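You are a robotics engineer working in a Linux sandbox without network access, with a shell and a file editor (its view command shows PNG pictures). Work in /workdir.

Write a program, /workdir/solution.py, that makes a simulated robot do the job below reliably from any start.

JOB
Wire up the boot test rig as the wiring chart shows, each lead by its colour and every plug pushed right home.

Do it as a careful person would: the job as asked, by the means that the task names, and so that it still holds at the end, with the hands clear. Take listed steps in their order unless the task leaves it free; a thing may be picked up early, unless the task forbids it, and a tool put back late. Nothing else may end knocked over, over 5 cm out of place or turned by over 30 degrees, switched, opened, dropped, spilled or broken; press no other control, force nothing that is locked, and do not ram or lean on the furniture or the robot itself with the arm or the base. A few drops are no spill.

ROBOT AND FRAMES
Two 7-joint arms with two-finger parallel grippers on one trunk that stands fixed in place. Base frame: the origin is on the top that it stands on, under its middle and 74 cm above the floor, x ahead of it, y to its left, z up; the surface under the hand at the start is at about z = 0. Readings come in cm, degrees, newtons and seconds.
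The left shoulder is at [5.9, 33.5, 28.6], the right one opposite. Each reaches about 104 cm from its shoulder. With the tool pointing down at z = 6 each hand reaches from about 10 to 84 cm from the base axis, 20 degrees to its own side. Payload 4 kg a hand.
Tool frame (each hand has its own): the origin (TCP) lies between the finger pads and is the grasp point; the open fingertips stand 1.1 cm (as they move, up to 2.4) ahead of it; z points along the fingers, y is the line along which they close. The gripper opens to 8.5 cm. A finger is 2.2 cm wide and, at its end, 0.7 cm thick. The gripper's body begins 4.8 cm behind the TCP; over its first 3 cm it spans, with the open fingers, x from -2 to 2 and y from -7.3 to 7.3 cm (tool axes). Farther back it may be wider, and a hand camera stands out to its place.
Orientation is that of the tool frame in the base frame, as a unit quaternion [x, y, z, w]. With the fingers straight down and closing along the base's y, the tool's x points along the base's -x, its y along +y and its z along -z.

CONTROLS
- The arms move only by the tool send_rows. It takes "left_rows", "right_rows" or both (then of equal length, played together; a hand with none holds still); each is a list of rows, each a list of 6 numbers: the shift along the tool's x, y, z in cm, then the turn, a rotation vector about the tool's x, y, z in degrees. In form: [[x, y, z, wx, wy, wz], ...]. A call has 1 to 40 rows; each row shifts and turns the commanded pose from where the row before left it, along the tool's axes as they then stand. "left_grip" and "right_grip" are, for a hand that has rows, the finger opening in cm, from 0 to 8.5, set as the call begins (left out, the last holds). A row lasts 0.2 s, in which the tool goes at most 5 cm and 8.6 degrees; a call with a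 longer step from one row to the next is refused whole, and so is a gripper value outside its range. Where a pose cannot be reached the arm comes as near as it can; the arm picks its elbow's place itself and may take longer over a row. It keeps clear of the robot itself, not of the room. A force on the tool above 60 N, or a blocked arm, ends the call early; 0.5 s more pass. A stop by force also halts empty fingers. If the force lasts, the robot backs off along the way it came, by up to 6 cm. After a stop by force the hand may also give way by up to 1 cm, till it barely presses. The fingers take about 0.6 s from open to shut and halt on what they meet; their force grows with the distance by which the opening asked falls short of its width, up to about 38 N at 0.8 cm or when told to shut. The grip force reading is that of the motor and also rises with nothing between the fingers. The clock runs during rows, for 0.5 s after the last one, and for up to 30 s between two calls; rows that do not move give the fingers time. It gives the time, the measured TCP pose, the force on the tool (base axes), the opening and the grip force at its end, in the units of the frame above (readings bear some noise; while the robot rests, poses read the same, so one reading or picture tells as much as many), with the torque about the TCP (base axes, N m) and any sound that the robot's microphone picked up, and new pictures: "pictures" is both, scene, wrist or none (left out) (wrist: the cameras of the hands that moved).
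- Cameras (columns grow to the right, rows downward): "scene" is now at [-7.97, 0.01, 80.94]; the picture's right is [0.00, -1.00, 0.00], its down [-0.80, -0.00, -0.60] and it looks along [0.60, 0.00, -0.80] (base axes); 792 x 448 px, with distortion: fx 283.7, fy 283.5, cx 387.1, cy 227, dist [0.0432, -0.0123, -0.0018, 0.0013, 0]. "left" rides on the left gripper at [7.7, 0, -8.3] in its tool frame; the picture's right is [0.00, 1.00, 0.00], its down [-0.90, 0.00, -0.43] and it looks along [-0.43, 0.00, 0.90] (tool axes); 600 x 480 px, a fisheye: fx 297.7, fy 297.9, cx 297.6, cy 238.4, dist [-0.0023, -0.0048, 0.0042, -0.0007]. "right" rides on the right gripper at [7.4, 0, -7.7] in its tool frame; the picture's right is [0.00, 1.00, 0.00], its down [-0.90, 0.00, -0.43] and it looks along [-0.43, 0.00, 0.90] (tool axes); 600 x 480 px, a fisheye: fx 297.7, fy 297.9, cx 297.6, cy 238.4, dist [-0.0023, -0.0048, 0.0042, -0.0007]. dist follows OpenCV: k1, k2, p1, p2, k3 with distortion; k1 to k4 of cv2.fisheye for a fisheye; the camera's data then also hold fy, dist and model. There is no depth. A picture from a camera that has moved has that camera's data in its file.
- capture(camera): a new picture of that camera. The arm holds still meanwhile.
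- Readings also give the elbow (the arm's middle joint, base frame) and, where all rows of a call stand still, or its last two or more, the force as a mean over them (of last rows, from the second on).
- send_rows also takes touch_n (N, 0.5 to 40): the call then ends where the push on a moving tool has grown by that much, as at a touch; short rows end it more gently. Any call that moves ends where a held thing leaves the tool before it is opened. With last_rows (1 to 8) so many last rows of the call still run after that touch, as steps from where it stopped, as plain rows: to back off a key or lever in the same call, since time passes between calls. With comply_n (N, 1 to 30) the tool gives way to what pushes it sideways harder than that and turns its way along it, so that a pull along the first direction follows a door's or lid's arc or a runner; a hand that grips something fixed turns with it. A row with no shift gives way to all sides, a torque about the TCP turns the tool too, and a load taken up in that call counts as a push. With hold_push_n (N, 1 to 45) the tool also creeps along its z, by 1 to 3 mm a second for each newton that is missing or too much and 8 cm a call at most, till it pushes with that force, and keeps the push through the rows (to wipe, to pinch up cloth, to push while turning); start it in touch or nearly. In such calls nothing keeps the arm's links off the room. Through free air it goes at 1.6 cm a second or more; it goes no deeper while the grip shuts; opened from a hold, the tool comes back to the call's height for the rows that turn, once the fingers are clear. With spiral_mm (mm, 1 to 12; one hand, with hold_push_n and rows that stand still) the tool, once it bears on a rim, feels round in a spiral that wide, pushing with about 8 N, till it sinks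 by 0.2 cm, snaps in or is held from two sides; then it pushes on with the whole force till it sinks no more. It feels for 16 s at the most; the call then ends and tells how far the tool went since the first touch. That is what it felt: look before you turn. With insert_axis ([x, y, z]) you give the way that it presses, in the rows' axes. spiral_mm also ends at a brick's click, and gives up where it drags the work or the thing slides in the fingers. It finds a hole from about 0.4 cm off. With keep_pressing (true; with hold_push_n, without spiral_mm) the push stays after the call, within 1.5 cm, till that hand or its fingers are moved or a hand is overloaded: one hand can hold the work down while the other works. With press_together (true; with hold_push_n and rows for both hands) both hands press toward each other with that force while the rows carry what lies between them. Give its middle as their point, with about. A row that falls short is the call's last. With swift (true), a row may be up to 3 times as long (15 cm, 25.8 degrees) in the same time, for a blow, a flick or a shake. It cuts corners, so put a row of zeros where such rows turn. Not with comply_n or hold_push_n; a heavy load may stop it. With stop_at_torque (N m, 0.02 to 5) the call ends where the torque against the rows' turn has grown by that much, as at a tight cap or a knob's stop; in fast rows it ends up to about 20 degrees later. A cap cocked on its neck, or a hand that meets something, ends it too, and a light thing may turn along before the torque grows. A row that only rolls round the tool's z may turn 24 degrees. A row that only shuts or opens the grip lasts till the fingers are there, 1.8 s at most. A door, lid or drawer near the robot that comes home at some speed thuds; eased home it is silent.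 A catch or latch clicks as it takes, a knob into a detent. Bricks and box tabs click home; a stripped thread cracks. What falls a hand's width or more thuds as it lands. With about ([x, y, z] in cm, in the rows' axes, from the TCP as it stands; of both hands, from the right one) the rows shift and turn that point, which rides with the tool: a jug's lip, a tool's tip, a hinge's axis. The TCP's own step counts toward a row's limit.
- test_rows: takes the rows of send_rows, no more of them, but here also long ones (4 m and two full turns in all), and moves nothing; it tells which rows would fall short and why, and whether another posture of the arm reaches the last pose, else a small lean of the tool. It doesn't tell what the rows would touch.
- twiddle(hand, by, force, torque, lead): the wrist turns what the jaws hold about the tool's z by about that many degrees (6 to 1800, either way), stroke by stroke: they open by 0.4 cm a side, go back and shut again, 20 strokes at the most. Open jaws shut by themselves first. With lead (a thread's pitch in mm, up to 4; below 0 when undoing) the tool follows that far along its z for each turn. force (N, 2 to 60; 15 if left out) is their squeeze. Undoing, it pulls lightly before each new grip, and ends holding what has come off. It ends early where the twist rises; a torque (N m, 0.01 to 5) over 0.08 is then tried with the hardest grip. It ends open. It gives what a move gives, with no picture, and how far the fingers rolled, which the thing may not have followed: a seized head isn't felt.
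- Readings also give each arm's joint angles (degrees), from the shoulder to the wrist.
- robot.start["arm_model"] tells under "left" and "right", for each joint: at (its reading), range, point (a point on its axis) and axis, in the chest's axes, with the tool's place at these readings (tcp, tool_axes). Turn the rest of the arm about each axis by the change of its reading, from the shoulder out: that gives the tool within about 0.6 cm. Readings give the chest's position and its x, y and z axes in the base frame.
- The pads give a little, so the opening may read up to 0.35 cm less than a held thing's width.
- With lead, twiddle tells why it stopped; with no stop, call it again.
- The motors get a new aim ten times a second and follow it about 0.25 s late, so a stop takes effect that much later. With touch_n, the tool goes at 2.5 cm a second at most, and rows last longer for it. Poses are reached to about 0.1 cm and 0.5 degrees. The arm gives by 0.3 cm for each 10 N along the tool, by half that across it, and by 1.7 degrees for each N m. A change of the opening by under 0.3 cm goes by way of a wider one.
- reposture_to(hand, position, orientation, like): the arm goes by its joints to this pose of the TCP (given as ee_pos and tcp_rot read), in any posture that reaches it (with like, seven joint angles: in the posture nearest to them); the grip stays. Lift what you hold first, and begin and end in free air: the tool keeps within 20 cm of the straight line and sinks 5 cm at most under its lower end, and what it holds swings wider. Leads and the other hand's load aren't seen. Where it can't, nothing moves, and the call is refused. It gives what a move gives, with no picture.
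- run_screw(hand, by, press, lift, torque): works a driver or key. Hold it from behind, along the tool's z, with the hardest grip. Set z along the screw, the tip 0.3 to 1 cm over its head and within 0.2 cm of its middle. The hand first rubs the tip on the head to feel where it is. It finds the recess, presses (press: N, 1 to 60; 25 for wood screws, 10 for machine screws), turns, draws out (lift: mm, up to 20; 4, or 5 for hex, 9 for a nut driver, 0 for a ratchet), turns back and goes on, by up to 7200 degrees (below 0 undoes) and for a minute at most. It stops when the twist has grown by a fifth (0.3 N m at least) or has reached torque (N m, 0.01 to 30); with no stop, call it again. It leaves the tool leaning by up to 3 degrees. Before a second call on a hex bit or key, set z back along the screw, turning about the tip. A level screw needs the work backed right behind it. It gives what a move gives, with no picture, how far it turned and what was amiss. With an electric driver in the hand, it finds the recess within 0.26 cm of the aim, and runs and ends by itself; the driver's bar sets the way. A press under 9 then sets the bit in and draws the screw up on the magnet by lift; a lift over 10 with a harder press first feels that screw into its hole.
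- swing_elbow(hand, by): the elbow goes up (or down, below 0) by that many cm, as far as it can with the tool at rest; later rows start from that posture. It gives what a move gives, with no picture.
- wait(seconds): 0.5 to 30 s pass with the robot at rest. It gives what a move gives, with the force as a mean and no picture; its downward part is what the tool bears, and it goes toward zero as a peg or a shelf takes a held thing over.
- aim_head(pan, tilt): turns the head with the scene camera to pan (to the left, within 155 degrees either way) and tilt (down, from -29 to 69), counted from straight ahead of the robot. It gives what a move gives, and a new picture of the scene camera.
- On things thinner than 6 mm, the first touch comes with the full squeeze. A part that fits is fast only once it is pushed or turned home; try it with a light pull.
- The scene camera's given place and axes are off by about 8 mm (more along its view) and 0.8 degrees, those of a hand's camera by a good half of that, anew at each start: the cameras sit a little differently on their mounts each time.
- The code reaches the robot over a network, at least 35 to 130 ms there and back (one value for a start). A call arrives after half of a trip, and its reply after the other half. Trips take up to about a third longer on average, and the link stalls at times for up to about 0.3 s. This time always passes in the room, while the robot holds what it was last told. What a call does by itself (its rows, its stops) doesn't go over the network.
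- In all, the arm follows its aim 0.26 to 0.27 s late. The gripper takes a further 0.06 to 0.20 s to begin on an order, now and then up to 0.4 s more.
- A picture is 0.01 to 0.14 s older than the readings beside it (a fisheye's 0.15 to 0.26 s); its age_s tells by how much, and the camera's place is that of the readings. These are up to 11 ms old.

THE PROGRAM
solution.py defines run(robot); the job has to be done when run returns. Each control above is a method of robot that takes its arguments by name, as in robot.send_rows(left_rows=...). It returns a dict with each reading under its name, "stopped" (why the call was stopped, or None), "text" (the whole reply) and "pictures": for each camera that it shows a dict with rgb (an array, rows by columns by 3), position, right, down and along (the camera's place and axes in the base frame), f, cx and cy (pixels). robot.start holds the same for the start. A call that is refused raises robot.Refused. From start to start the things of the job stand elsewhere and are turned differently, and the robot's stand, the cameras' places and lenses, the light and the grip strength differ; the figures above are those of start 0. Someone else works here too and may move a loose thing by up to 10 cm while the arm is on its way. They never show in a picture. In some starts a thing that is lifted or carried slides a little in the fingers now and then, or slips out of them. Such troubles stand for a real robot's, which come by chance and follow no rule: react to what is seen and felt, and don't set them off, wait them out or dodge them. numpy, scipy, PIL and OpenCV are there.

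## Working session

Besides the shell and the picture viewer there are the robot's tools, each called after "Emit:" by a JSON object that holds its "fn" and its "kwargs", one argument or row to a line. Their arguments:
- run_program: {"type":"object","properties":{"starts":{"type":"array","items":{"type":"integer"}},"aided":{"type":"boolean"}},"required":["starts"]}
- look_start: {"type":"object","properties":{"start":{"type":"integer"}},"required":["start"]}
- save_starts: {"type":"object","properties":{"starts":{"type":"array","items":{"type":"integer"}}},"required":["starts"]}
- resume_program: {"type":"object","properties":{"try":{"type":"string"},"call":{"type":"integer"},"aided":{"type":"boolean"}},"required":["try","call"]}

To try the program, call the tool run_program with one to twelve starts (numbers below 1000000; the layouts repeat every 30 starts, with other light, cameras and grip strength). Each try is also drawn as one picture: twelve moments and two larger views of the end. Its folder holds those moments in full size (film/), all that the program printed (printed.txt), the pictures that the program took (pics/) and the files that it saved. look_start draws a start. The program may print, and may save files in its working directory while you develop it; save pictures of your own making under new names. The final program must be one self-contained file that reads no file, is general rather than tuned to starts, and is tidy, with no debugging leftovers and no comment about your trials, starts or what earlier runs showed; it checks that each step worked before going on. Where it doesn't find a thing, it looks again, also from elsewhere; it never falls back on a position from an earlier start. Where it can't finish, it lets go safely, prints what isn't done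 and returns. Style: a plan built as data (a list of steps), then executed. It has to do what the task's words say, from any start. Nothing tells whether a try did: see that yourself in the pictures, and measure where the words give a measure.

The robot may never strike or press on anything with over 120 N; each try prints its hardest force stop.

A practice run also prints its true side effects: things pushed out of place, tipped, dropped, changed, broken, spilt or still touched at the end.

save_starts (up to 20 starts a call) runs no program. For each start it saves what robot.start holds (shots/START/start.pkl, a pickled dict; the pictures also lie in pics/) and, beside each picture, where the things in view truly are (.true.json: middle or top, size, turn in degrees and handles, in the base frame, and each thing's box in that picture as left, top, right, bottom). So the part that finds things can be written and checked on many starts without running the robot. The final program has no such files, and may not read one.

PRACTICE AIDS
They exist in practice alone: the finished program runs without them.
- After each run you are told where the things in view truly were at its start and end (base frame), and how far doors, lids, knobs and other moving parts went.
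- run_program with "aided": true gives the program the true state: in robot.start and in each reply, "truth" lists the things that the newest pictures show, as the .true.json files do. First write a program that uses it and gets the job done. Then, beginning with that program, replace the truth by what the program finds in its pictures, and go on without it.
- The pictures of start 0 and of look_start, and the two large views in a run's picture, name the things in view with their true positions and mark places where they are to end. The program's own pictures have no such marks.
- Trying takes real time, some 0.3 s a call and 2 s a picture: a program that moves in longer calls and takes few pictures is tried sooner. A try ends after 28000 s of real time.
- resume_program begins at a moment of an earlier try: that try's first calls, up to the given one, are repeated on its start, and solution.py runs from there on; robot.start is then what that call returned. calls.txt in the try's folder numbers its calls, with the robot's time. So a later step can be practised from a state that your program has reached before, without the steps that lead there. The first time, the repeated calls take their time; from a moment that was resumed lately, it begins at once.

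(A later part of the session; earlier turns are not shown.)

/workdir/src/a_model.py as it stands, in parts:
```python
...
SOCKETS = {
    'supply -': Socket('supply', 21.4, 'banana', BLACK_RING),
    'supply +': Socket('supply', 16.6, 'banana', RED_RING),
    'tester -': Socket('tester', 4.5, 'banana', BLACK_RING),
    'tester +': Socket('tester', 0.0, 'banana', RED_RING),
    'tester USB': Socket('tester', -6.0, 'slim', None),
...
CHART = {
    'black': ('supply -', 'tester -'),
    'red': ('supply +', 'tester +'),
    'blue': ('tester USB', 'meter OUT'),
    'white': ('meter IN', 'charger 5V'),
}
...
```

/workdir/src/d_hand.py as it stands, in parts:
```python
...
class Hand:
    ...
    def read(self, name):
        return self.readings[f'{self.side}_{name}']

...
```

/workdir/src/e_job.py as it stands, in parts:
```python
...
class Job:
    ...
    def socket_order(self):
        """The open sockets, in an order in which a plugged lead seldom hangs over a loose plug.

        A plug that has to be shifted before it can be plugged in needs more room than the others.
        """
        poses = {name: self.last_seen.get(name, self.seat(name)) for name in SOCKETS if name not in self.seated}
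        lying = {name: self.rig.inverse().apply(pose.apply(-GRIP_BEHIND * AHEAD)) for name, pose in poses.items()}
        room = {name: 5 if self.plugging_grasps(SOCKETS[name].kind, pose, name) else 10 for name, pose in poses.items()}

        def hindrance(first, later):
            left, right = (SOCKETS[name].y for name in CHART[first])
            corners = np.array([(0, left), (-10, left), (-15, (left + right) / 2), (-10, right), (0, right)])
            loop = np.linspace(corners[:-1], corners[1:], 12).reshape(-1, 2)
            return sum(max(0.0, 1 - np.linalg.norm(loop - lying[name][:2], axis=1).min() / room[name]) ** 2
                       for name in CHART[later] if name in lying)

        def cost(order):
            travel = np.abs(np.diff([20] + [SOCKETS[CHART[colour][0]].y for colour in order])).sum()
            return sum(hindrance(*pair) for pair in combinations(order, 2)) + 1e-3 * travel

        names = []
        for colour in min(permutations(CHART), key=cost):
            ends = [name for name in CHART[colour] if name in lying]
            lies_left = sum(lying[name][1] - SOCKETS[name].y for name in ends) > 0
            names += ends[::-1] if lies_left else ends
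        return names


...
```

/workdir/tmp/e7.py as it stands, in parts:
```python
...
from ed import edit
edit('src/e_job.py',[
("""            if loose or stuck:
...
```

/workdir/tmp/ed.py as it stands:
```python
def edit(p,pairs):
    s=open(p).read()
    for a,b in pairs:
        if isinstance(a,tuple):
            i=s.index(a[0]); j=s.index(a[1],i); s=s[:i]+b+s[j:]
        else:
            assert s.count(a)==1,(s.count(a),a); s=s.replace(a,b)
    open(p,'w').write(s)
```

View /workdir/tmp/v.png

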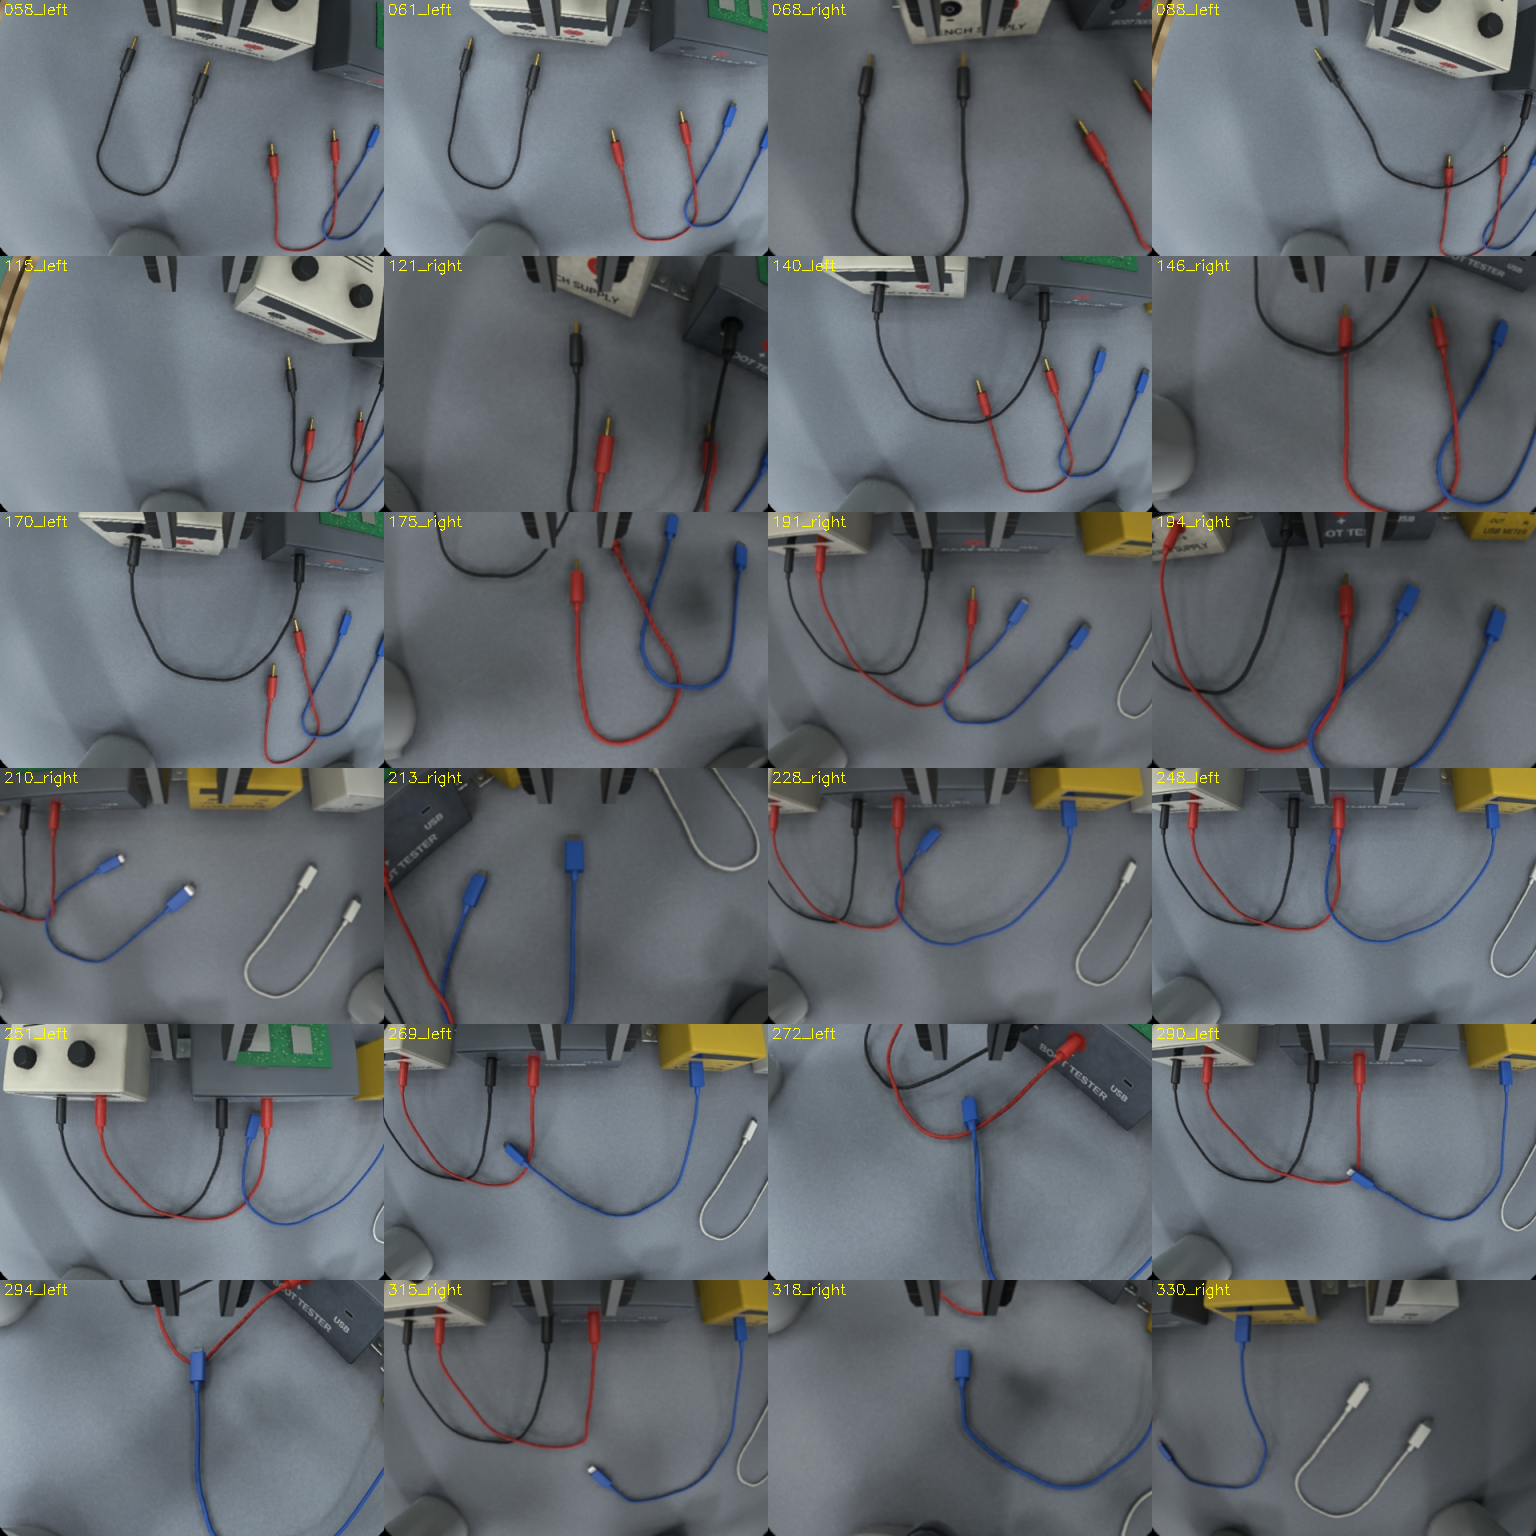

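```bash
cd /workdir; python - <<'E'
exec(open('tmp/ed.py').read())
edit('src/e_job.py',[
('''        A plug that must first be shifted toward its socket goes before the one in the socket beside it.
''','''        A plug that must first be shifted toward its socket goes before the one in the socket beside it.
        Plugging one end of a lead swings the other about, so the end that lies farther out goes last,
        and if neither does, the end that has no plugged neighbour.
'''),
('''            lies_left = sum(lying[name][1] - SOCKETS[name].y for name in ends) > 0
''','''            left_hemmed, right_hemmed = (any(abs(SOCKETS[name].y - SOCKETS[other].y) < 7 for other in names)
                                         for name in CHART[colour])
            lies_left = sum(lying[name][1] - SOCKETS[name].y for name in ends) > 8 * (left_hemmed - right_hemmed)
''')])
E
python tmp/t21.py > tmp/order_new4.txt; diff tmp/order_new3.txt tmp/order_new4.txt; sed -n '/def socket_order/,/return names/p' src/e_job.py
```

```text
1c1
< 0 [45.  0.] charger5V meterIN meterOUT testerUSB supply+ tester+ tester- supply-
---
> 0 [45.  0.] charger5V meterIN meterOUT testerUSB tester+ supply+ tester- supply-
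5c5
< 4 [45.  0.] meterOUT testerUSB meterIN charger5V supply+ tester+ tester- supply-
---
> 4 [45.  0.] meterOUT testerUSB meterIN charger5V tester+ supply+ tester- supply-
11c11
< 10 [35. 11.] tester- supply-*[-2,-6] supply+ tester+ meterOUT testerUSB meterIN charger5V*[2,1]
---
> 10 [35. 11.] tester- supply-*[-2,-6] supply+ tester+ testerUSB meterOUT meterIN charger5V*[2,1]
17c17
< 16 [45. -4.] meterOUT testerUSB charger5V meterIN supply+ tester+ tester- supply-
---
> 16 [45. -4.] meterOUT testerUSB meterIN charger5V tester+ supply+ tester- supply-
21,22c21,22
< 20 [45.  0.] tester+ supply+ tester- supply- testerUSB meterOUT charger5V meterIN
< 21 [45.  1.] tester+ supply+ tester- supply- testerUSB meterOUT charger5V*[2,3] meterIN
---
> 20 [45.  0.] tester+ supply+ tester- supply- testerUSB meterOUT meterIN charger5V
> 21 [45.  1.] tester+ supply+ tester- supply- testerUSB meterOUT meterIN charger5V*[2,3]
25c25
< 24 [45.  0.] tester+ supply+ tester- supply- meterOUT testerUSB meterIN charger5V
---
> 24 [45.  0.] tester+ supply+ tester- supply- testerUSB meterOUT meterIN charger5V
28c28
< 27 [40.  0.] tester- supply-*[3,1] supply+ tester+ meterOUT testerUSB meterIN charger5V*[6,-0]
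---
> 27 [40.  0.] tester- supply-*[3,1] supply+ tester+ testerUSB meterOUT meterIN charger5V*[6,-0]
    def socket_order(self):
        """The open sockets, in an order in which a plugged lead seldom hangs over a loose plug.

        A plug that must first be shifted toward its socket goes before the one in the socket beside it.
        Plugging one end of a lead swings the other about, so the end that lies farther out goes last,
        and if neither does, the end that has no plugged neighbour.
        """
        poses = {name: self.last_seen.get(name, self.seat(name)) for name in SOCKETS if name not in self.seated}
        lying = {name: self.rig.inverse().apply(pose.apply(-GRIP_BEHIND * AHEAD)) for name, pose in poses.items()}
        stranded = [name for name, pose in poses.items() if not self.plugging_grasps(SOCKETS[name].kind, pose, name)]

        def hindrance(first, later):
            left, right = (SOCKETS[name].y for name in CHART[first])
            corners = np.array([(0, left), (-10, left), (-15, (left + right) / 2), (-10, right), (0, right)])
            loop = np.linspace(corners[:-1], corners[1:], 12).reshape(-1, 2)
            return sum(max(0.0, 1 - np.linalg.norm(loop - lying[name][:2], axis=1).min() / 5) ** 2
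                       + 1.5 * (name in stranded and min(abs(SOCKETS[name].y - y) for y in (left, right)) < 5)
                       for name in CHART[later] if name in lying)

        def cost(order):
            travel = np.abs(np.diff([20] + [SOCKETS[CHART[colour][0]].y for colour in order])).sum()
            return sum(hindrance(*pair) for pair in combinations(order, 2)) + 1e-3 * travel

        names = []
        for colour in min(permutations(CHART), key=cost):
            ends = [name for name in CHART[colour] if name in lying]
            left_hemmed, right_hemmed = (any(abs(SOCKETS[name].y - SOCKETS[other].y) < 7 for other in names)
                                         for name in CHART[colour])
            lies_left = sum(lying[name][1] - SOCKETS[name].y for name in ends) > 8 * (left_hemmed - right_hemmed)
            names += ends[::-1] if lies_left else ends
        return names
```

```bash
cd /workdir && ls && md5sum solution.py tmp/final_v2.py && cat build.sh && wc -l src/*.py && diff -r src src_bak_v2
```

```text
build.sh
lib0.py
main.py
pics
runs
shots
solution.py
src
src_bak_1919
src_bak_v1
src_bak_v2
start0
tmp
6d065d646e386cc11ec71431e5904d97  solution.py
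6d065d646e386cc11ec71431e5904d97  tmp/final_v2.py
#!/bin/bash
cd /workdir
cat src/a_model.py src/b_rig.py src/c_plugs.py src/d_hand.py src/e_job.py > solution.py
if [ "$1" = dev ]; then cat src/dev_log.py >> solution.py; fi
if [ -n "$2" ]; then cat $2 >> solution.py; fi
python -c "import ast;ast.parse(open('solution.py').read())" && wc -l solution.py
  173 src/a_model.py
  137 src/b_rig.py
  220 src/c_plugs.py
  142 src/d_hand.py
   74 src/dev_log.py
   61 src/dev_truth.py
  519 src/e_job.py
 1326 total
diff -r src/e_job.py src_bak_v2/e_job.py
6d5
< TAIL_GRIP_BEHIND = 2.3  # lets the hand stand upright at a tall box; only round plugs are held so
12c11
< SHIFT_LEANS = (0, -4, 8, -8, 16, -16, 24, -24)
---
> SHIFT_LEANS = (0, 8, -8, 16, -16, 24, -24)
240,242c239,240
<         x, y, _ = self.rig.inverse().apply(pose.apply(AHEAD * pin))
<         overhung = any(abs(SOCKETS[other].y - y) < 3 for other in self.seated)
<         lifted = pose.shifted(UP * (CARRY_HEIGHT - pose.place[2]) - AHEAD * max(0.0, x + (4 if overhung else 1.5)))
---
>         from_face = -self.rig.inverse().apply(pose.apply(AHEAD * pin))[0]
>         lifted = pose.shifted(UP * (CARRY_HEIGHT - pose.place[2]) - AHEAD * max(0.0, 4 - from_face))
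252,253d249
<         tools = [tool_on(shape.height, GRIP_BEHIND, lean) for lean in LEANS]
<         tools += [tool_on(shape.height, TAIL_GRIP_BEHIND, lean) for lean in (5, 2) if kind == 'banana']
255c251,252
<                  for rank, tool in enumerate(tools) for slack, grasp in self.grasps(tool, way, shape.width)]
---
>                  for rank, lean in enumerate(LEANS)
>                  for slack, grasp in self.grasps(tool_on(shape.height, GRIP_BEHIND, lean), way, shape.width)]
455,457c452
<         A plug that must first be shifted toward its socket goes before the one in the socket beside it.
<         Plugging one end of a lead swings the other about, so the end that lies farther out goes last,
<         and if neither does, the end that has no plugged neighbour.
---
>         A plug that has to be shifted before it can be plugged in needs more room than the others.
461c456
<         stranded = [name for name, pose in poses.items() if not self.plugging_grasps(SOCKETS[name].kind, pose, name)]
---
>         room = {name: 5 if self.plugging_grasps(SOCKETS[name].kind, pose, name) else 10 for name, pose in poses.items()}
467,468c462
<             return sum(max(0.0, 1 - np.linalg.norm(loop - lying[name][:2], axis=1).min() / 5) ** 2
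<                        + 1.5 * (name in stranded and min(abs(SOCKETS[name].y - y) for y in (left, right)) < 5)
---
>             return sum(max(0.0, 1 - np.linalg.norm(loop - lying[name][:2], axis=1).min() / room[name]) ** 2
478,480c472
<             left_hemmed, right_hemmed = (any(abs(SOCKETS[name].y - SOCKETS[other].y) < 7 for other in names)
<                                          for name in CHART[colour])
<             lies_left = sum(lying[name][1] - SOCKETS[name].y for name in ends) > 8 * (left_hemmed - right_hemmed)
---
>             lies_left = sum(lying[name][1] - SOCKETS[name].y for name in ends) > 0
```

```bash
cd /workdir && cat src/a_model.py src/b_rig.py
```

```text
"""Wires the boot test rig as its chart shows.

The head camera finds the rig roughly. Each hand camera then pictures the sockets from several
sides, which gives the rig's exact place and the camera's true seat on its mount. Each plug is
found on the bench by its colour and shape, gripped from above, pushed into its socket until it
snaps, tugged lightly and let go. Last, all plugs are looked over and any that isn't home is redone.

Lengths are in cm, angles in degrees, forces in newtons. A pose is a place and a rotation matrix in
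the base frame. A plug's own frame lies in the middle of its body's front face, x along the pin.
"""
from collections import Counter, namedtuple
from itertools import combinations, islice, permutations, product

import cv2
import numpy as np
from scipy.ndimage import map_coordinates
from scipy.optimize import least_squares
from scipy.spatial.transform import Rotation

# ------------------------------------------------------------------------------------------------
# The equipment. The rig's frame lies on the bench under the tester's + socket, x into the boxes.

Shape = namedtuple('Shape', 'length width height corner pin')
SHAPES = {
    'banana': Shape(length=2.8, width=1.2, height=1.2, corner=0.6, pin=1.6),
    'wide': Shape(length=2.68, width=1.6, height=0.9, corner=0.2, pin=0.9),
    'slim': Shape(length=2.65, width=1.3, height=0.8, corner=0.2, pin=0.7),
}
SLEEVE_LENGTH, SLEEVE_WIDTH, CABLE_WIDTH = 0.85, 0.6, 0.4

Box = namedtuple('Box', 'right left height depth paint')
BOXES = {
    'supply': Box(12.6, 25.2, 10.9, 10.0, (200, 195, 175)),
    'tester': Box(-9.3, 7.3, 8.0, 10.0, (75, 80, 90)),
    'meter': Box(-24.3, -14.6, 9.2, 7.0, (160, 130, 30)),
    'charger': Box(-37.8, -30.0, 8.0, 8.8, (150, 152, 145)),
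}
Socket = namedtuple('Socket', 'box y kind ring')
RED_RING, BLACK_RING = (170, 45, 40), (41, 41, 44)
SOCKETS = {
    'supply -': Socket('supply', 21.4, 'banana', BLACK_RING),
    'supply +': Socket('supply', 16.6, 'banana', RED_RING),
    'tester -': Socket('tester', 4.5, 'banana', BLACK_RING),
    'tester +': Socket('tester', 0.0, 'banana', RED_RING),
    'tester USB': Socket('tester', -6.0, 'slim', None),
    'meter OUT': Socket('meter', -17.1, 'wide', None),
    'meter IN': Socket('meter', -21.9, 'slim', None),
    'charger 5V': Socket('charger', -34.0, 'wide', None),
}
SOCKET_HEIGHT = 5.0
BENCH_LEFT, BENCH_RIGHT = 55.0, -65.0  # a wall rises from the right edge

# The wiring chart: each lead's colour and the sockets that it joins, the left one first.
CHART = {
    'black': ('supply -', 'tester -'),
    'red': ('supply +', 'tester +'),
    'blue': ('tester USB', 'meter OUT'),
    'white': ('meter IN', 'charger 5V'),
}
LEAD_OF = {name: colour for colour, names in CHART.items() for name in names}

AHEAD, LEFT, UP = np.eye(3)


class Setback(Exception):
    """A step didn't work out."""


class PoorHold(Setback):
    """The fingers closed, but not squarely on what they were meant to hold."""


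# ------------------------------------------------------------------------------------------------
# Poses and cameras

class Pose:
    def __init__(self, place=(0, 0, 0), turn=None):
        self.place = np.array(place, float)
        self.turn = np.eye(3) if turn is None else np.array(turn, float)

    def __matmul__(self, other):
        return Pose(self.apply(other.place), self.turn @ other.turn)

    def apply(self, points):
        return np.asarray(points, float) @ self.turn.T + self.place

    def inverse(self):
        return Pose(-self.turn.T @ self.place, self.turn.T)

    def shifted(self, by):
        return Pose(self.place + by, self.turn)

    def toward(self, other, part):
        swing = Rotation.from_matrix(self.turn.T @ other.turn).as_rotvec()
        return Pose(self.place + part * (other.place - self.place),
                    self.turn @ Rotation.from_rotvec(part * swing).as_matrix())

    def distance(self, other):
        return float(np.linalg.norm(self.place - other.place))

    def angle(self, other):
        return float(np.degrees(Rotation.from_matrix(self.turn.T @ other.turn).magnitude()))

    @property
    def yaw(self):
        return float(np.degrees(np.arctan2(self.turn[1, 0], self.turn[0, 0])))


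def turned(yaw=0.0, rise=0.0, roll=0.0):
    """The rotation that turns x to the left by yaw, lifts it by rise and rolls about it."""
    return Rotation.from_euler('ZYX', [yaw, -rise, roll], degrees=True).as_matrix()


def fingers_down(yaw=0.0, lean=0.0, roll=0.0):
    """A tool orientation: fingers down, their tips ahead of the wrist by the angle lean."""
    return turned(yaw, lean, roll) @ np.diag([-1.0, 1.0, -1.0])


def nudge(values):
    """The pose for three shifts and a rotation vector."""
    return Pose(values[:3], Rotation.from_rotvec(values[3:], degrees=True).as_matrix())


class View:
    """A picture with its camera; mount is the camera's true pose relative to the stated one."""

    def __init__(self, picture, mount=None):
        self.picture = picture
        self.rgb = picture['rgb']
        axes = np.array([picture['right'], picture['down'], picture['along']], float).T
        self.stated = Pose(picture['position'], Rotation.from_matrix(axes).as_matrix())
        self.camera = self.stated @ (mount or Pose())
        self.focal = np.array([picture['f'], picture.get('fy', picture['f'])], float)
        self.middle = np.array([picture['cx'], picture['cy']], float)
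        self.dist = np.array(picture['dist'], float)
        self.fisheye = picture['model'] == 'fisheye'

    def project(self, points, camera=None):
        x, y, z = np.moveaxis((camera or self.camera).inverse().apply(points), -1, 0)
        k = self.dist
        if self.fisheye:
            radius = np.hypot(x, y) + 1e-9
            t = np.minimum(np.arctan2(radius, z), 1.5)
            t2 = t * t
            gain = t * (1 + t2 * (k[0] + t2 * (k[1] + t2 * (k[2] + t2 * k[3])))) / radius
            flat = x * gain, y * gain
        else:
            x, y = x / np.maximum(z, 1e-3), y / np.maximum(z, 1e-3)
            r2 = np.minimum(x * x + y * y, 3.0)
            gain = 1 + r2 * (k[0] + r2 * (k[1] + r2 * k[4]))
            flat = (x * gain + 2 * k[2] * x * y + k[3] * (r2 + 2 * x * x),
                    y * gain + 2 * k[3] * x * y + k[2] * (r2 + 2 * y * y))
        return np.stack(flat, -1) * self.focal + self.middle

    def shows(self, pixels, margin=0):
        """Which pixels lie in the picture, and for a fisheye within its lit circle."""
        rows, columns = self.rgb.shape[:2]
        inside = np.all((pixels >= margin) & (pixels <= [columns - 1 - margin, rows - 1 - margin]), -1)
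        if self.fisheye:
            inside &= np.linalg.norm(pixels - self.middle, axis=-1) < 1.06 * self.focal[0] - margin
        return inside

    def sample(self, pixels, image=None):
        pixels = pixels.astype(np.float32)
        image = self.rgb if image is None else image
        return cv2.remap(image, pixels[..., 0], pixels[..., 1], cv2.INTER_LINEAR).astype(np.float32)


def grid(corner, across, down, columns, rows):
    return (np.asarray(corner, float) + np.arange(columns)[None, :, None] * across
            + np.arange(rows)[:, None, None] * down)


# ------------------------------------------------------------------------------------------------
# Finding the rig

def rough_rig(view):
    """The rig's pose to a cm or two, by the tester's green board and the meter's yellow top."""
    step, far, left = 0.25, 75.0, 40.0
    marks = [  # height, colour test, extent in x and in y
        (8.3, lambda r, g, b: g - np.maximum(r, b) > 0.18 * g + 3, (2.6, 7.7), (-5.8, 3.7)),
        (9.1, lambda r, g, b: np.minimum(r, g) - b > 0.35 * g + 3, (0.0, 7.0), (-24.3, -14.6)),
    ]
    spots = grid((11, 7, 0), -LEFT * step, -AHEAD * step, 140, 52)
    scores = []
    for height, test, xs, ys in marks:
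        pixels = view.project(grid((far, left, height), -LEFT * step, -AHEAD * step, 400, 240))
        found = test(*np.moveaxis(view.sample(pixels), -1, 0)).astype(np.float32)
        outside = np.maximum.reduce([xs[0] - spots[..., 0], spots[..., 0] - xs[1],
                                     ys[0] - spots[..., 1], spots[..., 1] - ys[1]])
        rim = (outside > 0) & (outside < 2) & (spots[..., 0] > xs[0])
        kernel = (outside <= 0) / np.sum(outside <= 0) - 0.5 * rim / rim.sum()
        scores.append(cv2.matchTemplate(found, kernel.astype(np.float32), cv2.TM_CCORR))
    row, column = np.unravel_index(np.argmax(sum(scores)), scores[0].shape)
    if min(score[row, column] for score in scores) < 0.3:
        return None
    return Pose((far - 11 - row * step, left - 7 - column * step, 0))


def socket_spot(name):
    return np.array([0, SOCKETS[name].y, SOCKET_HEIGHT])


def socket_template(name, step):
    """A socket as seen square on: a dark hole in a metal rim, on a ring or the box's paint."""
    socket = SOCKETS[name]
    half = np.round(np.array([1.2, 1.2] if socket.ring else [0.64, 1.0]) / step).astype(int)
    z, y = np.mgrid[-half[0]:half[0] + 1, -half[1]:half[1] + 1] * step
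    if socket.ring:
        outside = np.hypot(y, z) - 0.24
        layers = [(0.76, socket.ring)]
    else:
        width, height = (0.63, 0.26) if socket.kind == 'wide' else (0.46, 0.16)
        outside = np.maximum(abs(y) - width, abs(z) - height)
        layers = []
    image = np.zeros(y.shape + (3,)) + BOXES[socket.box].paint
    for reach, paint in layers + [(0.08, (120, 120, 120)), (0.0, (30, 30, 35))]:
        cover = np.clip(0.5 - (outside - reach) / step, 0, 1)[..., None]
        image += cover * (paint - image)
    return cv2.GaussianBlur(image.astype(np.float32), (0, 0), 0.05 / step)


def socket_scores(view, rig, name, step, reach):
    """How well a socket matches at each shift across the rig's face, up to reach either way."""
    template = socket_template(name, step)
    rows, columns = np.array(template.shape[:2]) + 2 * round(reach / step)
    corner = socket_spot(name) + step * (LEFT * (columns - 1) + UP * (rows - 1)) / 2
    patch = view.sample(view.project(rig.apply(grid(corner, -LEFT * step, -UP * step, columns, rows))))
    return cv2.matchTemplate(patch, template, cv2.TM_CCOEFF_NORMED)


def peak(scores, step):
    """The best score and its shift across the face, finer than a step; no score at the map's edge."""
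    row, column = np.unravel_index(np.argmax(scores), scores.shape)
    middle = len(scores) // 2
    if max(abs(row - middle), abs(column - middle)) >= middle:
        return 0.0, np.zeros(3)
    shift = np.zeros(3)
    for axis, index, (a, b, c) in ((UP, row, scores[row - 1:row + 2, column]),
                                   (LEFT, column, scores[row, column - 1:column + 2])):
        shift -= axis * step * (index - middle + 0.5 * (a - c) / min(a - 2 * b + c, -1e-6))
    return float(scores[row, column]), shift


def sockets_in(view, rig):
    spots = {name: rig.apply(socket_spot(name)) for name in SOCKETS}
    sight = {name: spot - view.camera.place for name, spot in spots.items()}
    return [name for name in SOCKETS if view.shows(view.project(spots[name]), 12)
            and sight[name] @ rig.turn[:, 0] > 0.45 * np.linalg.norm(sight[name])]


def line_up(view, rig):
    """The rig, shifted to where its row of sockets best fits this one picture."""
    names = sockets_in(view, rig)
    best, pose = 0.0, rig
    for depth in np.arange(-3.6, 3.7, 0.6) if names else ():
        trial = rig @ Pose(depth * AHEAD)
        maps = [socket_scores(view, trial, name, 0.1, 4.0) for name in names]
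        score, shift = peak(sum(cv2.GaussianBlur(np.maximum(m, 0) ** 3, (0, 0), 1.5) for m in maps), 0.1)
        if score > best:
            best, pose = score, trial @ Pose(shift)
    return pose


def sight_sockets(view, rig, reach):
    """The pixels of the sockets that show clearly near where they are expected."""
    found = {}
    for name in sockets_in(view, rig):
        score, shift = peak(socket_scores(view, rig, name, 0.04, reach), 0.04)
        if score > 0.8:
            found[name] = view.project(rig.apply(socket_spot(name) + shift))
    return found


def adjust(sightings, rough):
    """Fits the rig's pose and the hand cameras' mounts to sightings (side, view, {socket: pixel}).

    Returns them with the number of sightings that agree, per side.
    """
    spread = np.array([3, 3, 0.1, 0.01, 0.01, 2] + [1, 1, 1, 0.7, 0.7, 0.7] * 2)

    def unpack(values):
        return rough @ nudge(values[:6]), {'left': nudge(values[6:12]), 'right': nudge(values[12:])}

    def misses(values):
        rig, mounts = unpack(values)
        return [(side, view.project(rig.apply([socket_spot(name) for name in found]), view.stated @ mounts[side])
                 - list(found.values())) for side, view, found in sightings if found]

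    def residuals(values):
        return np.concatenate([miss.ravel() / 0.3 for _, miss in misses(values)] + [values / spread])

    values = np.zeros(18)
    for loss, scale in (('soft_l1', 3.0), ('cauchy', 2.0)):
        values = least_squares(residuals, values, loss=loss, f_scale=scale).x
    agreeing = {'left': 0, 'right': 0}
    for side, miss in misses(values):
        agreeing[side] += int(np.sum(np.linalg.norm(miss, axis=1) < 1.0))
    return *unpack(values), agreeing


def calibrate(pictures, rough):
    """The rig's pose and the cameras' mounts from pictures (side, picture) of the sockets."""
    views = [(side, View(picture)) for side, picture in pictures]
    rig, mounts, _ = adjust([(side, view, sight_sockets(view, line_up(view, rough), 0.6))
                             for side, view in views], rough)
    views = [(side, View(picture, mounts[side])) for side, picture in pictures]
    return adjust([(side, view, sight_sockets(view, rig, 0.4)) for side, view in views], rough)
```

```bash
cd /workdir && cat src/c_plugs.py src/d_hand.py
```

```text
# ------------------------------------------------------------------------------------------------
# Finding the plugs

Plug = namedtuple('Plug', 'kind pose score')
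Mark = namedtuple('Mark', 'map spots cover weight')


def rod(front, back, width, height, corner):
    """The corners of a bar along x with rounded edges."""
    angles = np.radians(np.arange(11.25, 360, 22.5))
    ring = np.stack([np.cos(angles), np.sin(angles)], -1)
    ring = np.sign(ring) * (np.array([width, height]) / 2 - corner) + ring * corner
    return np.array([(x, y, z) for x in (front, back) for y, z in ring])


def plug_parts(kind):
    """A plug's body, its sleeve, its first bit of cable, and the room that its pin takes."""
    shape = SHAPES[kind]
    sleeve_end = -shape.length - SLEEVE_LENGTH
    return [rod(0, -shape.length, shape.width, shape.height, shape.corner),
            rod(-shape.length, sleeve_end, SLEEVE_WIDTH, SLEEVE_WIDTH, SLEEVE_WIDTH / 2),
            rod(sleeve_end, sleeve_end - 1.2, CABLE_WIDTH, CABLE_WIDTH, CABLE_WIDTH / 2),
            rod(shape.pin + 0.2, 0.15, shape.width - 0.1, 0.6, 0.2)]


def patch(xs, ys):
    """Points 0.2 apart all over a level rectangle."""
    x, y = np.meshgrid(*(np.linspace(low, high, 2 + int((high - low) / 0.2)) for low, high in (xs, ys)))
    return np.stack([x.ravel(), y.ravel(), np.zeros(x.size)], -1)


def fill(image, points, value):
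    hull = cv2.convexHull(np.round(np.clip(points, -2e4, 2e4) * 16).astype(np.int32))
    cv2.fillConvexPoly(image, hull, value, shift=4)


def colour_shares(rgb, visible):
    """How far each spot differs from the bench around it toward each lead's colour and toward gold."""
    weight = np.repeat(visible[..., None], 3, -1).astype(np.float32)
    nearby = cv2.blur(rgb * weight, (81, 81)) / (cv2.blur(weight, (81, 81)) + 1e-6)
    small = cv2.resize(np.where(weight, rgb, nearby), None, fx=0.25, fy=0.25, interpolation=cv2.INTER_AREA)
    bench = cv2.medianBlur(np.round(np.clip(small, 0, 255)).astype(np.uint8), 17).astype(np.float32)
    bench = cv2.resize(cv2.blur(bench, (3, 3)), rgb.shape[1::-1])
    r, g, b = np.moveaxis((rgb + 2) / (bench + 2), -1, 0)
    red, blue = (r - g) / (r + g + b) / 0.25 - 0.15, (b - r) / (r + g + b) / 0.16 - 0.15
    grey = np.clip(1 - 2 * np.maximum(red, blue), 0, 1)
    headroom = np.clip(255 - bench, 6, 0.75 * bench + 6)
    dark = np.clip(grey * (0.8 - np.maximum(r, b)) / 0.27, 0, 1)
    glint = cv2.getStructuringElement(cv2.MORPH_ELLIPSE, (7, 7))
    return {'red': red, 'blue': blue, 'gold': (g - b) / (r + g + b) / 0.07 - 0.15,
            'black': cv2.morphologyEx(dark, cv2.MORPH_CLOSE, glint),
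            'white': grey * (((rgb - bench) / headroom)[..., :2].mean(-1) - 0.2) / 0.7}


class TopView:
    """A hand camera's picture laid flat on the bench, with a map for each lead's colour."""
    STEP, LEVEL = 0.08, 0.4

    def __init__(self, view, rig, fingers, feet):
        self.eye = view.camera.place
        self.corner = np.array([rig.place[0] + 10, self.eye[1] + self.eye[2], self.LEVEL])
        extent = np.array([2 * self.eye[2], self.corner[0] - self.eye[0] + 0.9 * self.eye[2]])
        spots = grid(self.corner, -LEFT * self.STEP, -AHEAD * self.STEP, *4 * (extent / self.STEP / 4).astype(int))
        pixels = view.project(spots)
        hand = np.zeros(view.rgb.shape[:2], np.uint8)
        fill(hand, view.project(fingers), 1)
        hidden = view.sample(pixels, cv2.dilate(hand, np.ones((7, 7), np.uint8))).astype(np.uint8)
        for box in BOXES.values():
            fill(hidden, self.cells(rig.apply([(x, y, z) for x in (-0.15, box.depth) for z in (0, box.height)
                                               for y in (box.right - 0.2, box.left + 0.2)])), 1)
        for foot in feet:
            fill(hidden, self.cells(Pose(foot, turned(rise=90)).apply(rod(0, 14, 14, 14, 7))), 1)
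        across = spots[..., 1] - rig.place[1]
        visible = view.shows(pixels, 8) & (hidden == 0) & (across > BENCH_RIGHT + 4) & (across < BENCH_LEFT - 4)
        self.visible = visible.astype(np.float32)
        self.maps = {colour: np.clip(share, 0, 1) * self.visible
                     for colour, share in colour_shares(view.sample(pixels), visible).items()}

    def cells(self, points):
        """Where points show in the maps, as column and row."""
        sight = np.asarray(points, float) - self.eye
        flat = self.eye + sight * (self.LEVEL - self.eye[2]) / np.minimum(sight[..., 2:], -1.0)
        return (self.corner - flat)[..., 1::-1] / self.STEP

    def spots(self, rows, columns):
        return self.corner - self.STEP * np.stack([rows, columns, np.zeros_like(rows)], -1)

    def read(self, image, points):
        return map_coordinates(image, np.moveaxis(self.cells(points)[..., ::-1], -1, 0), order=1)

    def blurred(self, image, by):
        return cv2.GaussianBlur(image, (0, 0), by / self.STEP)

    def distance_to(self, marked):
        return self.STEP * cv2.distanceTransform((~marked).astype(np.uint8), cv2.DIST_L2, 3)

    def usable(self, colour):
        """Where a colour's map can be trusted: in view and not under another lead."""
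        others = [self.maps[other] for other in CHART if other not in (colour, 'black')]
        return self.visible * np.clip(1.2 - 1.6 * np.maximum.reduce(others), 0, 1)

    def solid(self, colour):
        """Where a lead surely shows; the shadows beside other leads don't count as black."""
        if colour != 'black':
            return self.maps[colour] > 0.5
        return (self.maps[colour] > 0.85) & (self.distance_to(self.usable(colour) < 0.5) > 0.8)

    def outline(self, colour, kind, pose):
        """Spots on and around a plug at this pose, and how much of each the plug would cover."""
        parts = plug_parts(kind)
        if colour == 'white':  # its shaded sides and edges look like the bench
            parts[0][:, 1] *= 0.92
            parts[0][:, 2] = np.maximum(parts[0][:, 2], SHAPES[kind].height / 2 - 0.25)
        parts = [self.cells(pose.apply(part)) for part in parts]
        first = np.floor(np.concatenate(parts).min(0)) - 12
        size = (np.concatenate(parts).max(0) + 12 - first).astype(int)[::-1]
        fine, pin = np.zeros(size * 4, np.float32), np.zeros(size, np.uint8)
        for part in parts[:3]:
            fill(fine, (part - first) * 4 + 1.5, 1.0)
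        fill(pin, parts[3] - first, 1)
        cover = cv2.resize(fine, tuple(size[::-1].tolist()), interpolation=cv2.INTER_AREA)
        rows, columns = np.nonzero((self.distance_to(cover > 0.5) < 0.55) & ((pin == 0) | (cover > 0.9)))
        spots = self.spots(rows + first[1], columns + first[0])
        keep = (spots - self.spots(*parts[2].mean(0)[::-1])) @ pose.turn[:, 0] > 0
        return spots[keep], self.blurred(cover, 0.08)[rows, columns][keep]

    def marks(self, colour, kind, pose, usable):
        """What should show of a plug at this pose: its body in its colour, a banana's pin in gold."""
        spots, cover = self.outline(colour, kind, pose)
        marks = [Mark(self.maps[colour], spots, cover, self.read(usable, spots))]
        if kind == 'banana':
            flat = patch((0.6, 2.2), (-0.7, 0.7))
            outside = np.maximum(abs(flat[:, 1]) - 0.22, flat[:, 0] - SHAPES[kind].pin)
            spots = pose.apply(flat)
            marks.append(Mark(self.maps['gold'], spots, np.clip(0.5 - outside / 0.2, 0, 1),
                              4 * self.read(usable, spots)))
        return marks

    def fit(self, colour, kind, pose, usable):
        """The plug near this pose that best matches the maps; its score is 1 at best."""
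        def moved(values):
            return middle @ Pose((*values[:2], 0), turned(values[2] * 30)) @ middle.inverse()

        def misses(values):
            return np.concatenate([mark.weight * (self.read(mark.map, moved(values).apply(mark.spots)) - mark.cover)
                                   for mark in marks] + [values])

        for _ in range(2):
            marks, middle = self.marks(colour, kind, pose, usable), Pose(pose.apply(-1.6 * AHEAD))
            best = least_squares(misses, np.zeros(3), max_nfev=12)
            pose = moved(best.x) @ pose
        seen = sum(np.sum((mark.weight * mark.cover) ** 2) for mark in marks)
        return Plug(kind, pose, (seen - 2 * best.cost) / max(seen, 0.8 * np.sum(marks[0].cover ** 2)))

    def first_guess(self, colour, spot, banana):
        """The rough pose of a plug whose body shows at a spot, by its cable and its pin."""
        flat = patch((-4.8, 1.2), (-1.0, 1.0))
        plug = (flat[:, 0] < 0) & (abs(flat[:, 1]) < np.where(flat[:, 0] > -2.7, 0.7, 0.3))
        pin = (flat[:, 0] > 0.3) & (abs(flat[:, 1]) < 0.3)
        guesses = [Pose(spot, turned(yaw)) @ Pose((ahead, aside, 0)) for yaw in range(0, 360, 10)
                   for ahead in np.arange(0.4, 2.5, 0.4) for aside in (-0.25, 0, 0.25)]
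        spots = np.array([guess.apply(flat) for guess in guesses])
        misses = np.sum((self.read(self.maps[colour], spots) - plug) ** 2, -1)
        misses -= 3 * banana * self.read(self.maps['gold'], spots[:, pin]).sum(-1)
        return guesses[np.argmin(misses)].shifted(-UP * self.LEVEL)

    def loose_plugs(self, colour, kinds, seats):
        """A colour's plugs on the bench, clearest first, each as its fit for every one of kinds."""
        usable = self.usable(colour)
        for seat in seats:
            fill(usable, self.cells(seat.apply(rod(0, -4.0, 2.0, 1.4, 0.5))), 0.0)
        thick = self.blurred(self.maps[colour] * usable, 0.4)
        found = []
        while len(found) < 6 and thick.max() > 0.55:
            row, column = np.unravel_index(np.argmax(thick), thick.shape)
            cv2.circle(thick, (int(column), int(row)), round(1.8 / self.STEP), 0.0, -1)
            guess = self.first_guess(colour, self.spots(row, column), 'banana' in kinds)
            fits = {kind: self.fit(colour, kind, guess.shifted(UP * SHAPES[kind].height / 2), usable) for kind in kinds}
            found.append((max(fits.values(), key=lambda fit: fit.score), fits))
        plugs, taken = [], []
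        for best, fits in sorted(found, key=lambda entry: -entry[0].score):
            middle = best.pose.apply(-1.6 * AHEAD)
            repeated = any(np.all(abs(other.apply(middle) + 2 * AHEAD)[:2] < (3.5, 0.9)) for other in taken)
            front_in_view = self.read(self.visible, best.pose.apply([-0.2 * AHEAD, 0.4 * AHEAD])).mean()
            if best.score > 1 - 0.3 * front_in_view and not repeated:
                plugs.append(fits)
                taken.append(best.pose.inverse())
        return plugs

    def plug_in(self, colour, kind, seat):
        """The plug that sticks in a socket, however far, or None."""
        usable, fits = self.usable(colour), []
        for gap in np.arange(-0.3, SHAPES[kind].pin + 0.3, 0.1):
            for aside in (-0.15, 0.0, 0.15):
                pose = seat @ Pose((-gap, aside, 0))
                spots, cover = self.outline(colour, kind, pose)
                weight = self.read(usable, spots) ** 2
                miss = np.sum(weight * (self.read(self.maps[colour], spots) - cover) ** 2)
                seen = np.sum(weight * cover ** 2)
                fits.append(Plug(kind, seat @ Pose(-gap * AHEAD), (seen - miss) / max(seen, 0.25 * np.sum(cover ** 2))))
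        best = max(fits, key=lambda fit: fit.score)
        return best if best.score > 0.6 and best.pose.distance(seat) < SHAPES[kind].pin + 0.1 else None

    def cable_poses(self, colour):
        """Poses along the thin stretches of a lead, taken to lie on the bench, x along the cable."""
        smooth = self.blurred(self.maps[colour], 0.2)
        thin = self.distance_to(self.blurred(self.maps[colour], 0.4) > 0.68) > 1.3
        ridge = smooth * (thin & self.solid(colour) & (self.distance_to(self.visible < 0.5) > 1.0))
        down, across = np.gradient(smooth)
        slopes = [self.blurred(product, 0.5) for product in (across * across - down * down, -2 * across * down)]
        poses = []
        while ridge.max() > 0.4:
            row, column = np.unravel_index(np.argmax(ridge), ridge.shape)
            cv2.circle(ridge, (int(column), int(row)), round(0.9 / self.STEP), 0.0, -1)
            yaw = np.degrees(np.arctan2(slopes[1][row, column], slopes[0][row, column])) / 2
            spot = self.spots(row, column)
            poses.append(Pose(spot + (self.eye - spot) * (CABLE_WIDTH / 2 - self.LEVEL) / self.eye[2], turned(yaw)))
        return poses


# ------------------------------------------------------------------------------------------------
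# The hands

TIP = 2.36  # from the TCP to the tips of nearly shut fingers
PAD_HALF_WIDTH, FINGER_THICKNESS = 1.1, 0.8
TRAVEL_HEIGHT = 16.5  # the fingers pass over the boxes
REST_POSTURE = [-7.0, 13.0, -14.0, 53.0, 10.0, 104.0, 146.0]
SHORTEST_SPAN, LONGEST_SPAN = 25.5, 72.0  # from the shoulder to the wrist
STILL = [0.0] * 6


def hand_points(opening, fingers_only=False):
    """Points all over the hand and its camera, in the tool frame."""
    def part(*levels):
        return np.array([(side * x, y, z) for x, ys, z in levels for y in ys for side in (-1, 1)])

    inner = opening / 2
    parts = [part((1.15, (inner, inner + FINGER_THICKNESS), TIP), (1.15, (inner, inner + 1.3), -1.2)),
             part((1.4, (inner, inner + 2.4), -1.0), (1.4, (2.0, 6.6), -5.0), (1.4, (2.0, 7.0), -7.0)),
             part((2.0, (inner, inner + 1.8), -1.8), (2.0, (0.4, 2.4), -6.0))]
    parts += [corners * (1, -1, 1) for corners in parts]
    if not fingers_only:
        parts += [part((2.0, (-4.0, 4.0), -4.8), (3.0, (-7.3, 7.3), -7.8), (4.5, (-4.5, 4.5), -12.0)),
                  part((2.8, (-4.5, 4.5), -6.0), (2.8, (-4.5, 4.5), -12.0)) + 7.7 * AHEAD]
    shares = np.linspace(0, 0.5, 4)[:, None, None, None]
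    return np.concatenate([(shares * corners[:, None] + (1 - shares) * corners[None]).reshape(-1, 3)
                           for corners in parts])


def row_between(before, after):
    step = before.inverse() @ after
    return [*step.place.tolist(), *Rotation.from_matrix(step.turn).as_rotvec(degrees=True).tolist()]


class Hand:
    """One arm; readings is the newest reply, shared by both."""

    def __init__(self, robot, side, readings):
        self.robot, self.side, self.readings = robot, side, readings
        self.outward = 1.0 if side == 'left' else -1.0
        self.rest = Pose((50, 35 * self.outward, 53), fingers_down(30 * self.outward, 15))
        self.mount = None
        model = robot.start['arm_model'][side]
        chest = Pose(readings['chest position'], np.transpose(readings['chest axes']))
        self.shoulder = chest.apply(model['point'][1])
        self.wrist = -UP * np.linalg.norm(np.subtract(model['tcp'], model['point'][5]))

    def read(self, name):
        return self.readings[f'{self.side}_{name}']

    @property
    def pose(self):
        return Pose(self.read('ee_pos'), Rotation.from_quat(self.read('tcp_rot')).as_matrix())

    def slack(self, poses, wall):
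        """Roughly how many cm the arm keeps from its limits on the way through these poses.

        A hand turned or tilted inward of its arm makes the elbow swing out, on the right toward the wall.
        """
        wrists = np.array([pose.apply(self.wrist) for pose in poses])
        arms = np.linspace(wrists, np.append(wrists[1:], wrists[-1:], 0), 5) - self.shoulder
        spans = np.linalg.norm(arms, axis=-1)
        headings = (np.array([pose.yaw - 180 for pose in poses]) * self.outward + 90) % 360 - 90
        inward = np.degrees(np.arctan2(arms[0, :, 1] * self.outward, arms[0, :, 0])) - headings
        tilt = max(np.degrees(pose.turn[1, 2]) for pose in poses)
        elbow = self.shoulder[1] + 0.4 * arms[0, :, 1].min() - 0.5 * max(0.0, inward.max() + 8) - max(0.0, tilt)
        other_arm = np.linalg.norm((wrists - self.shoulder * (1, -1, 1))[:, :2], axis=1)
        return min(spans.min() - SHORTEST_SPAN, LONGEST_SPAN - spans.max(), other_arm.min() - 19.5,
                   (42 - inward.max()) / 4, 170 - headings.max(), 170 - np.ptp(headings),
                   elbow - wall - 9 if self.outward < 0 else 9)

    def lifted(self, pose, height):
        """The pose at this height at least, drawn toward the shoulder if the arm is too short for it."""
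        pose = pose.shifted(UP * max(0.0, height - pose.place[2]))
        arm = pose.apply(self.wrist) - self.shoulder
        share = np.sqrt((LONGEST_SPAN - 0.5) ** 2 - arm[2] ** 2) / np.linalg.norm(arm[:2])
        return pose.shifted(arm * (1, 1, 0) * min(0.0, share - 1))

    def reaches(self, poses):
        rows = [row_between(*pair) for pair in zip([self.pose, *poses], poses)]
        return 'fall short' not in self.robot.test_rows(**{f'{self.side}_rows': rows})['text']

    def send(self, rows, grip=None, **options):
        options[f'{self.side}_rows'] = rows
        if grip is not None:
            options[f'{self.side}_grip'] = float(grip)
        reply = self.robot.send_rows(**options)
        self.readings.update(reply)
        return reply

    def go(self, poses, pace, grip=None, **options):
        """Heads through the poses at pace cm a row; returns why it was stopped, if it was."""
        way = [self.pose]
        for pose in poses:
            start = way[-1]
            count = int(np.ceil(max(start.distance(pose) / pace, start.angle(pose) / 7.0, 0.5)))
            way += [start.toward(pose, (i + 1) / count) for i in range(count)]
        rows = [row_between(*pair) for pair in zip(way, way[1:])]
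        for first in range(0, len(rows), 40):
            stopped = self.send(rows[first:first + 40], grip, **options)['stopped']
            if stopped:
                return stopped
        return None

    def move(self, *poses, pace=4.0, **options):
        """Goes through the poses in free air."""
        stopped = self.go(poses, pace, **options)
        if stopped:
            raise Setback(f'the {self.side} arm was {stopped}')
        if self.pose.distance(poses[-1]) > 1.5 or self.pose.angle(poses[-1]) > 4:
            raise Setback(f'the {self.side} arm fell short of its aim')

    def settle(self, pose, within):
        """Takes out what a move left of the way to a pose."""
        for _ in range(3):
            if self.pose.distance(pose) > within:
                self.move(self.pose.toward(pose, 0.8))

    def feel(self, pose, force, pace):
        """Creeps toward a pose until the push on the tool has grown by force; tells whether it did."""
        return bool(self.go([pose], pace, touch_n=force))

    def grip(self, opening):
        self.send([STILL], opening)
        return self.read('grip_width')

    def picture(self):
        return self.send([STILL], pictures='wrist')['pictures'][self.side]

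    def park(self):
        """Rises out of the other arm's way and takes a posture that leaves every joint room."""
        here = self.pose
        across = np.clip(here.place[1] * self.outward, 0, 33) * self.outward
        self.go([self.lifted(here, TRAVEL_HEIGHT), Pose((42, across, 40), here.turn)], 4.8, grip=3.0)
        try:
            self.readings.update(self.robot.reposture_to(
                hand=self.side, position=self.rest.place.tolist(), like=REST_POSTURE,
                orientation=Rotation.from_matrix(self.rest.turn).as_quat().tolist()))
        except self.robot.Refused:
            self.move(self.rest)
```

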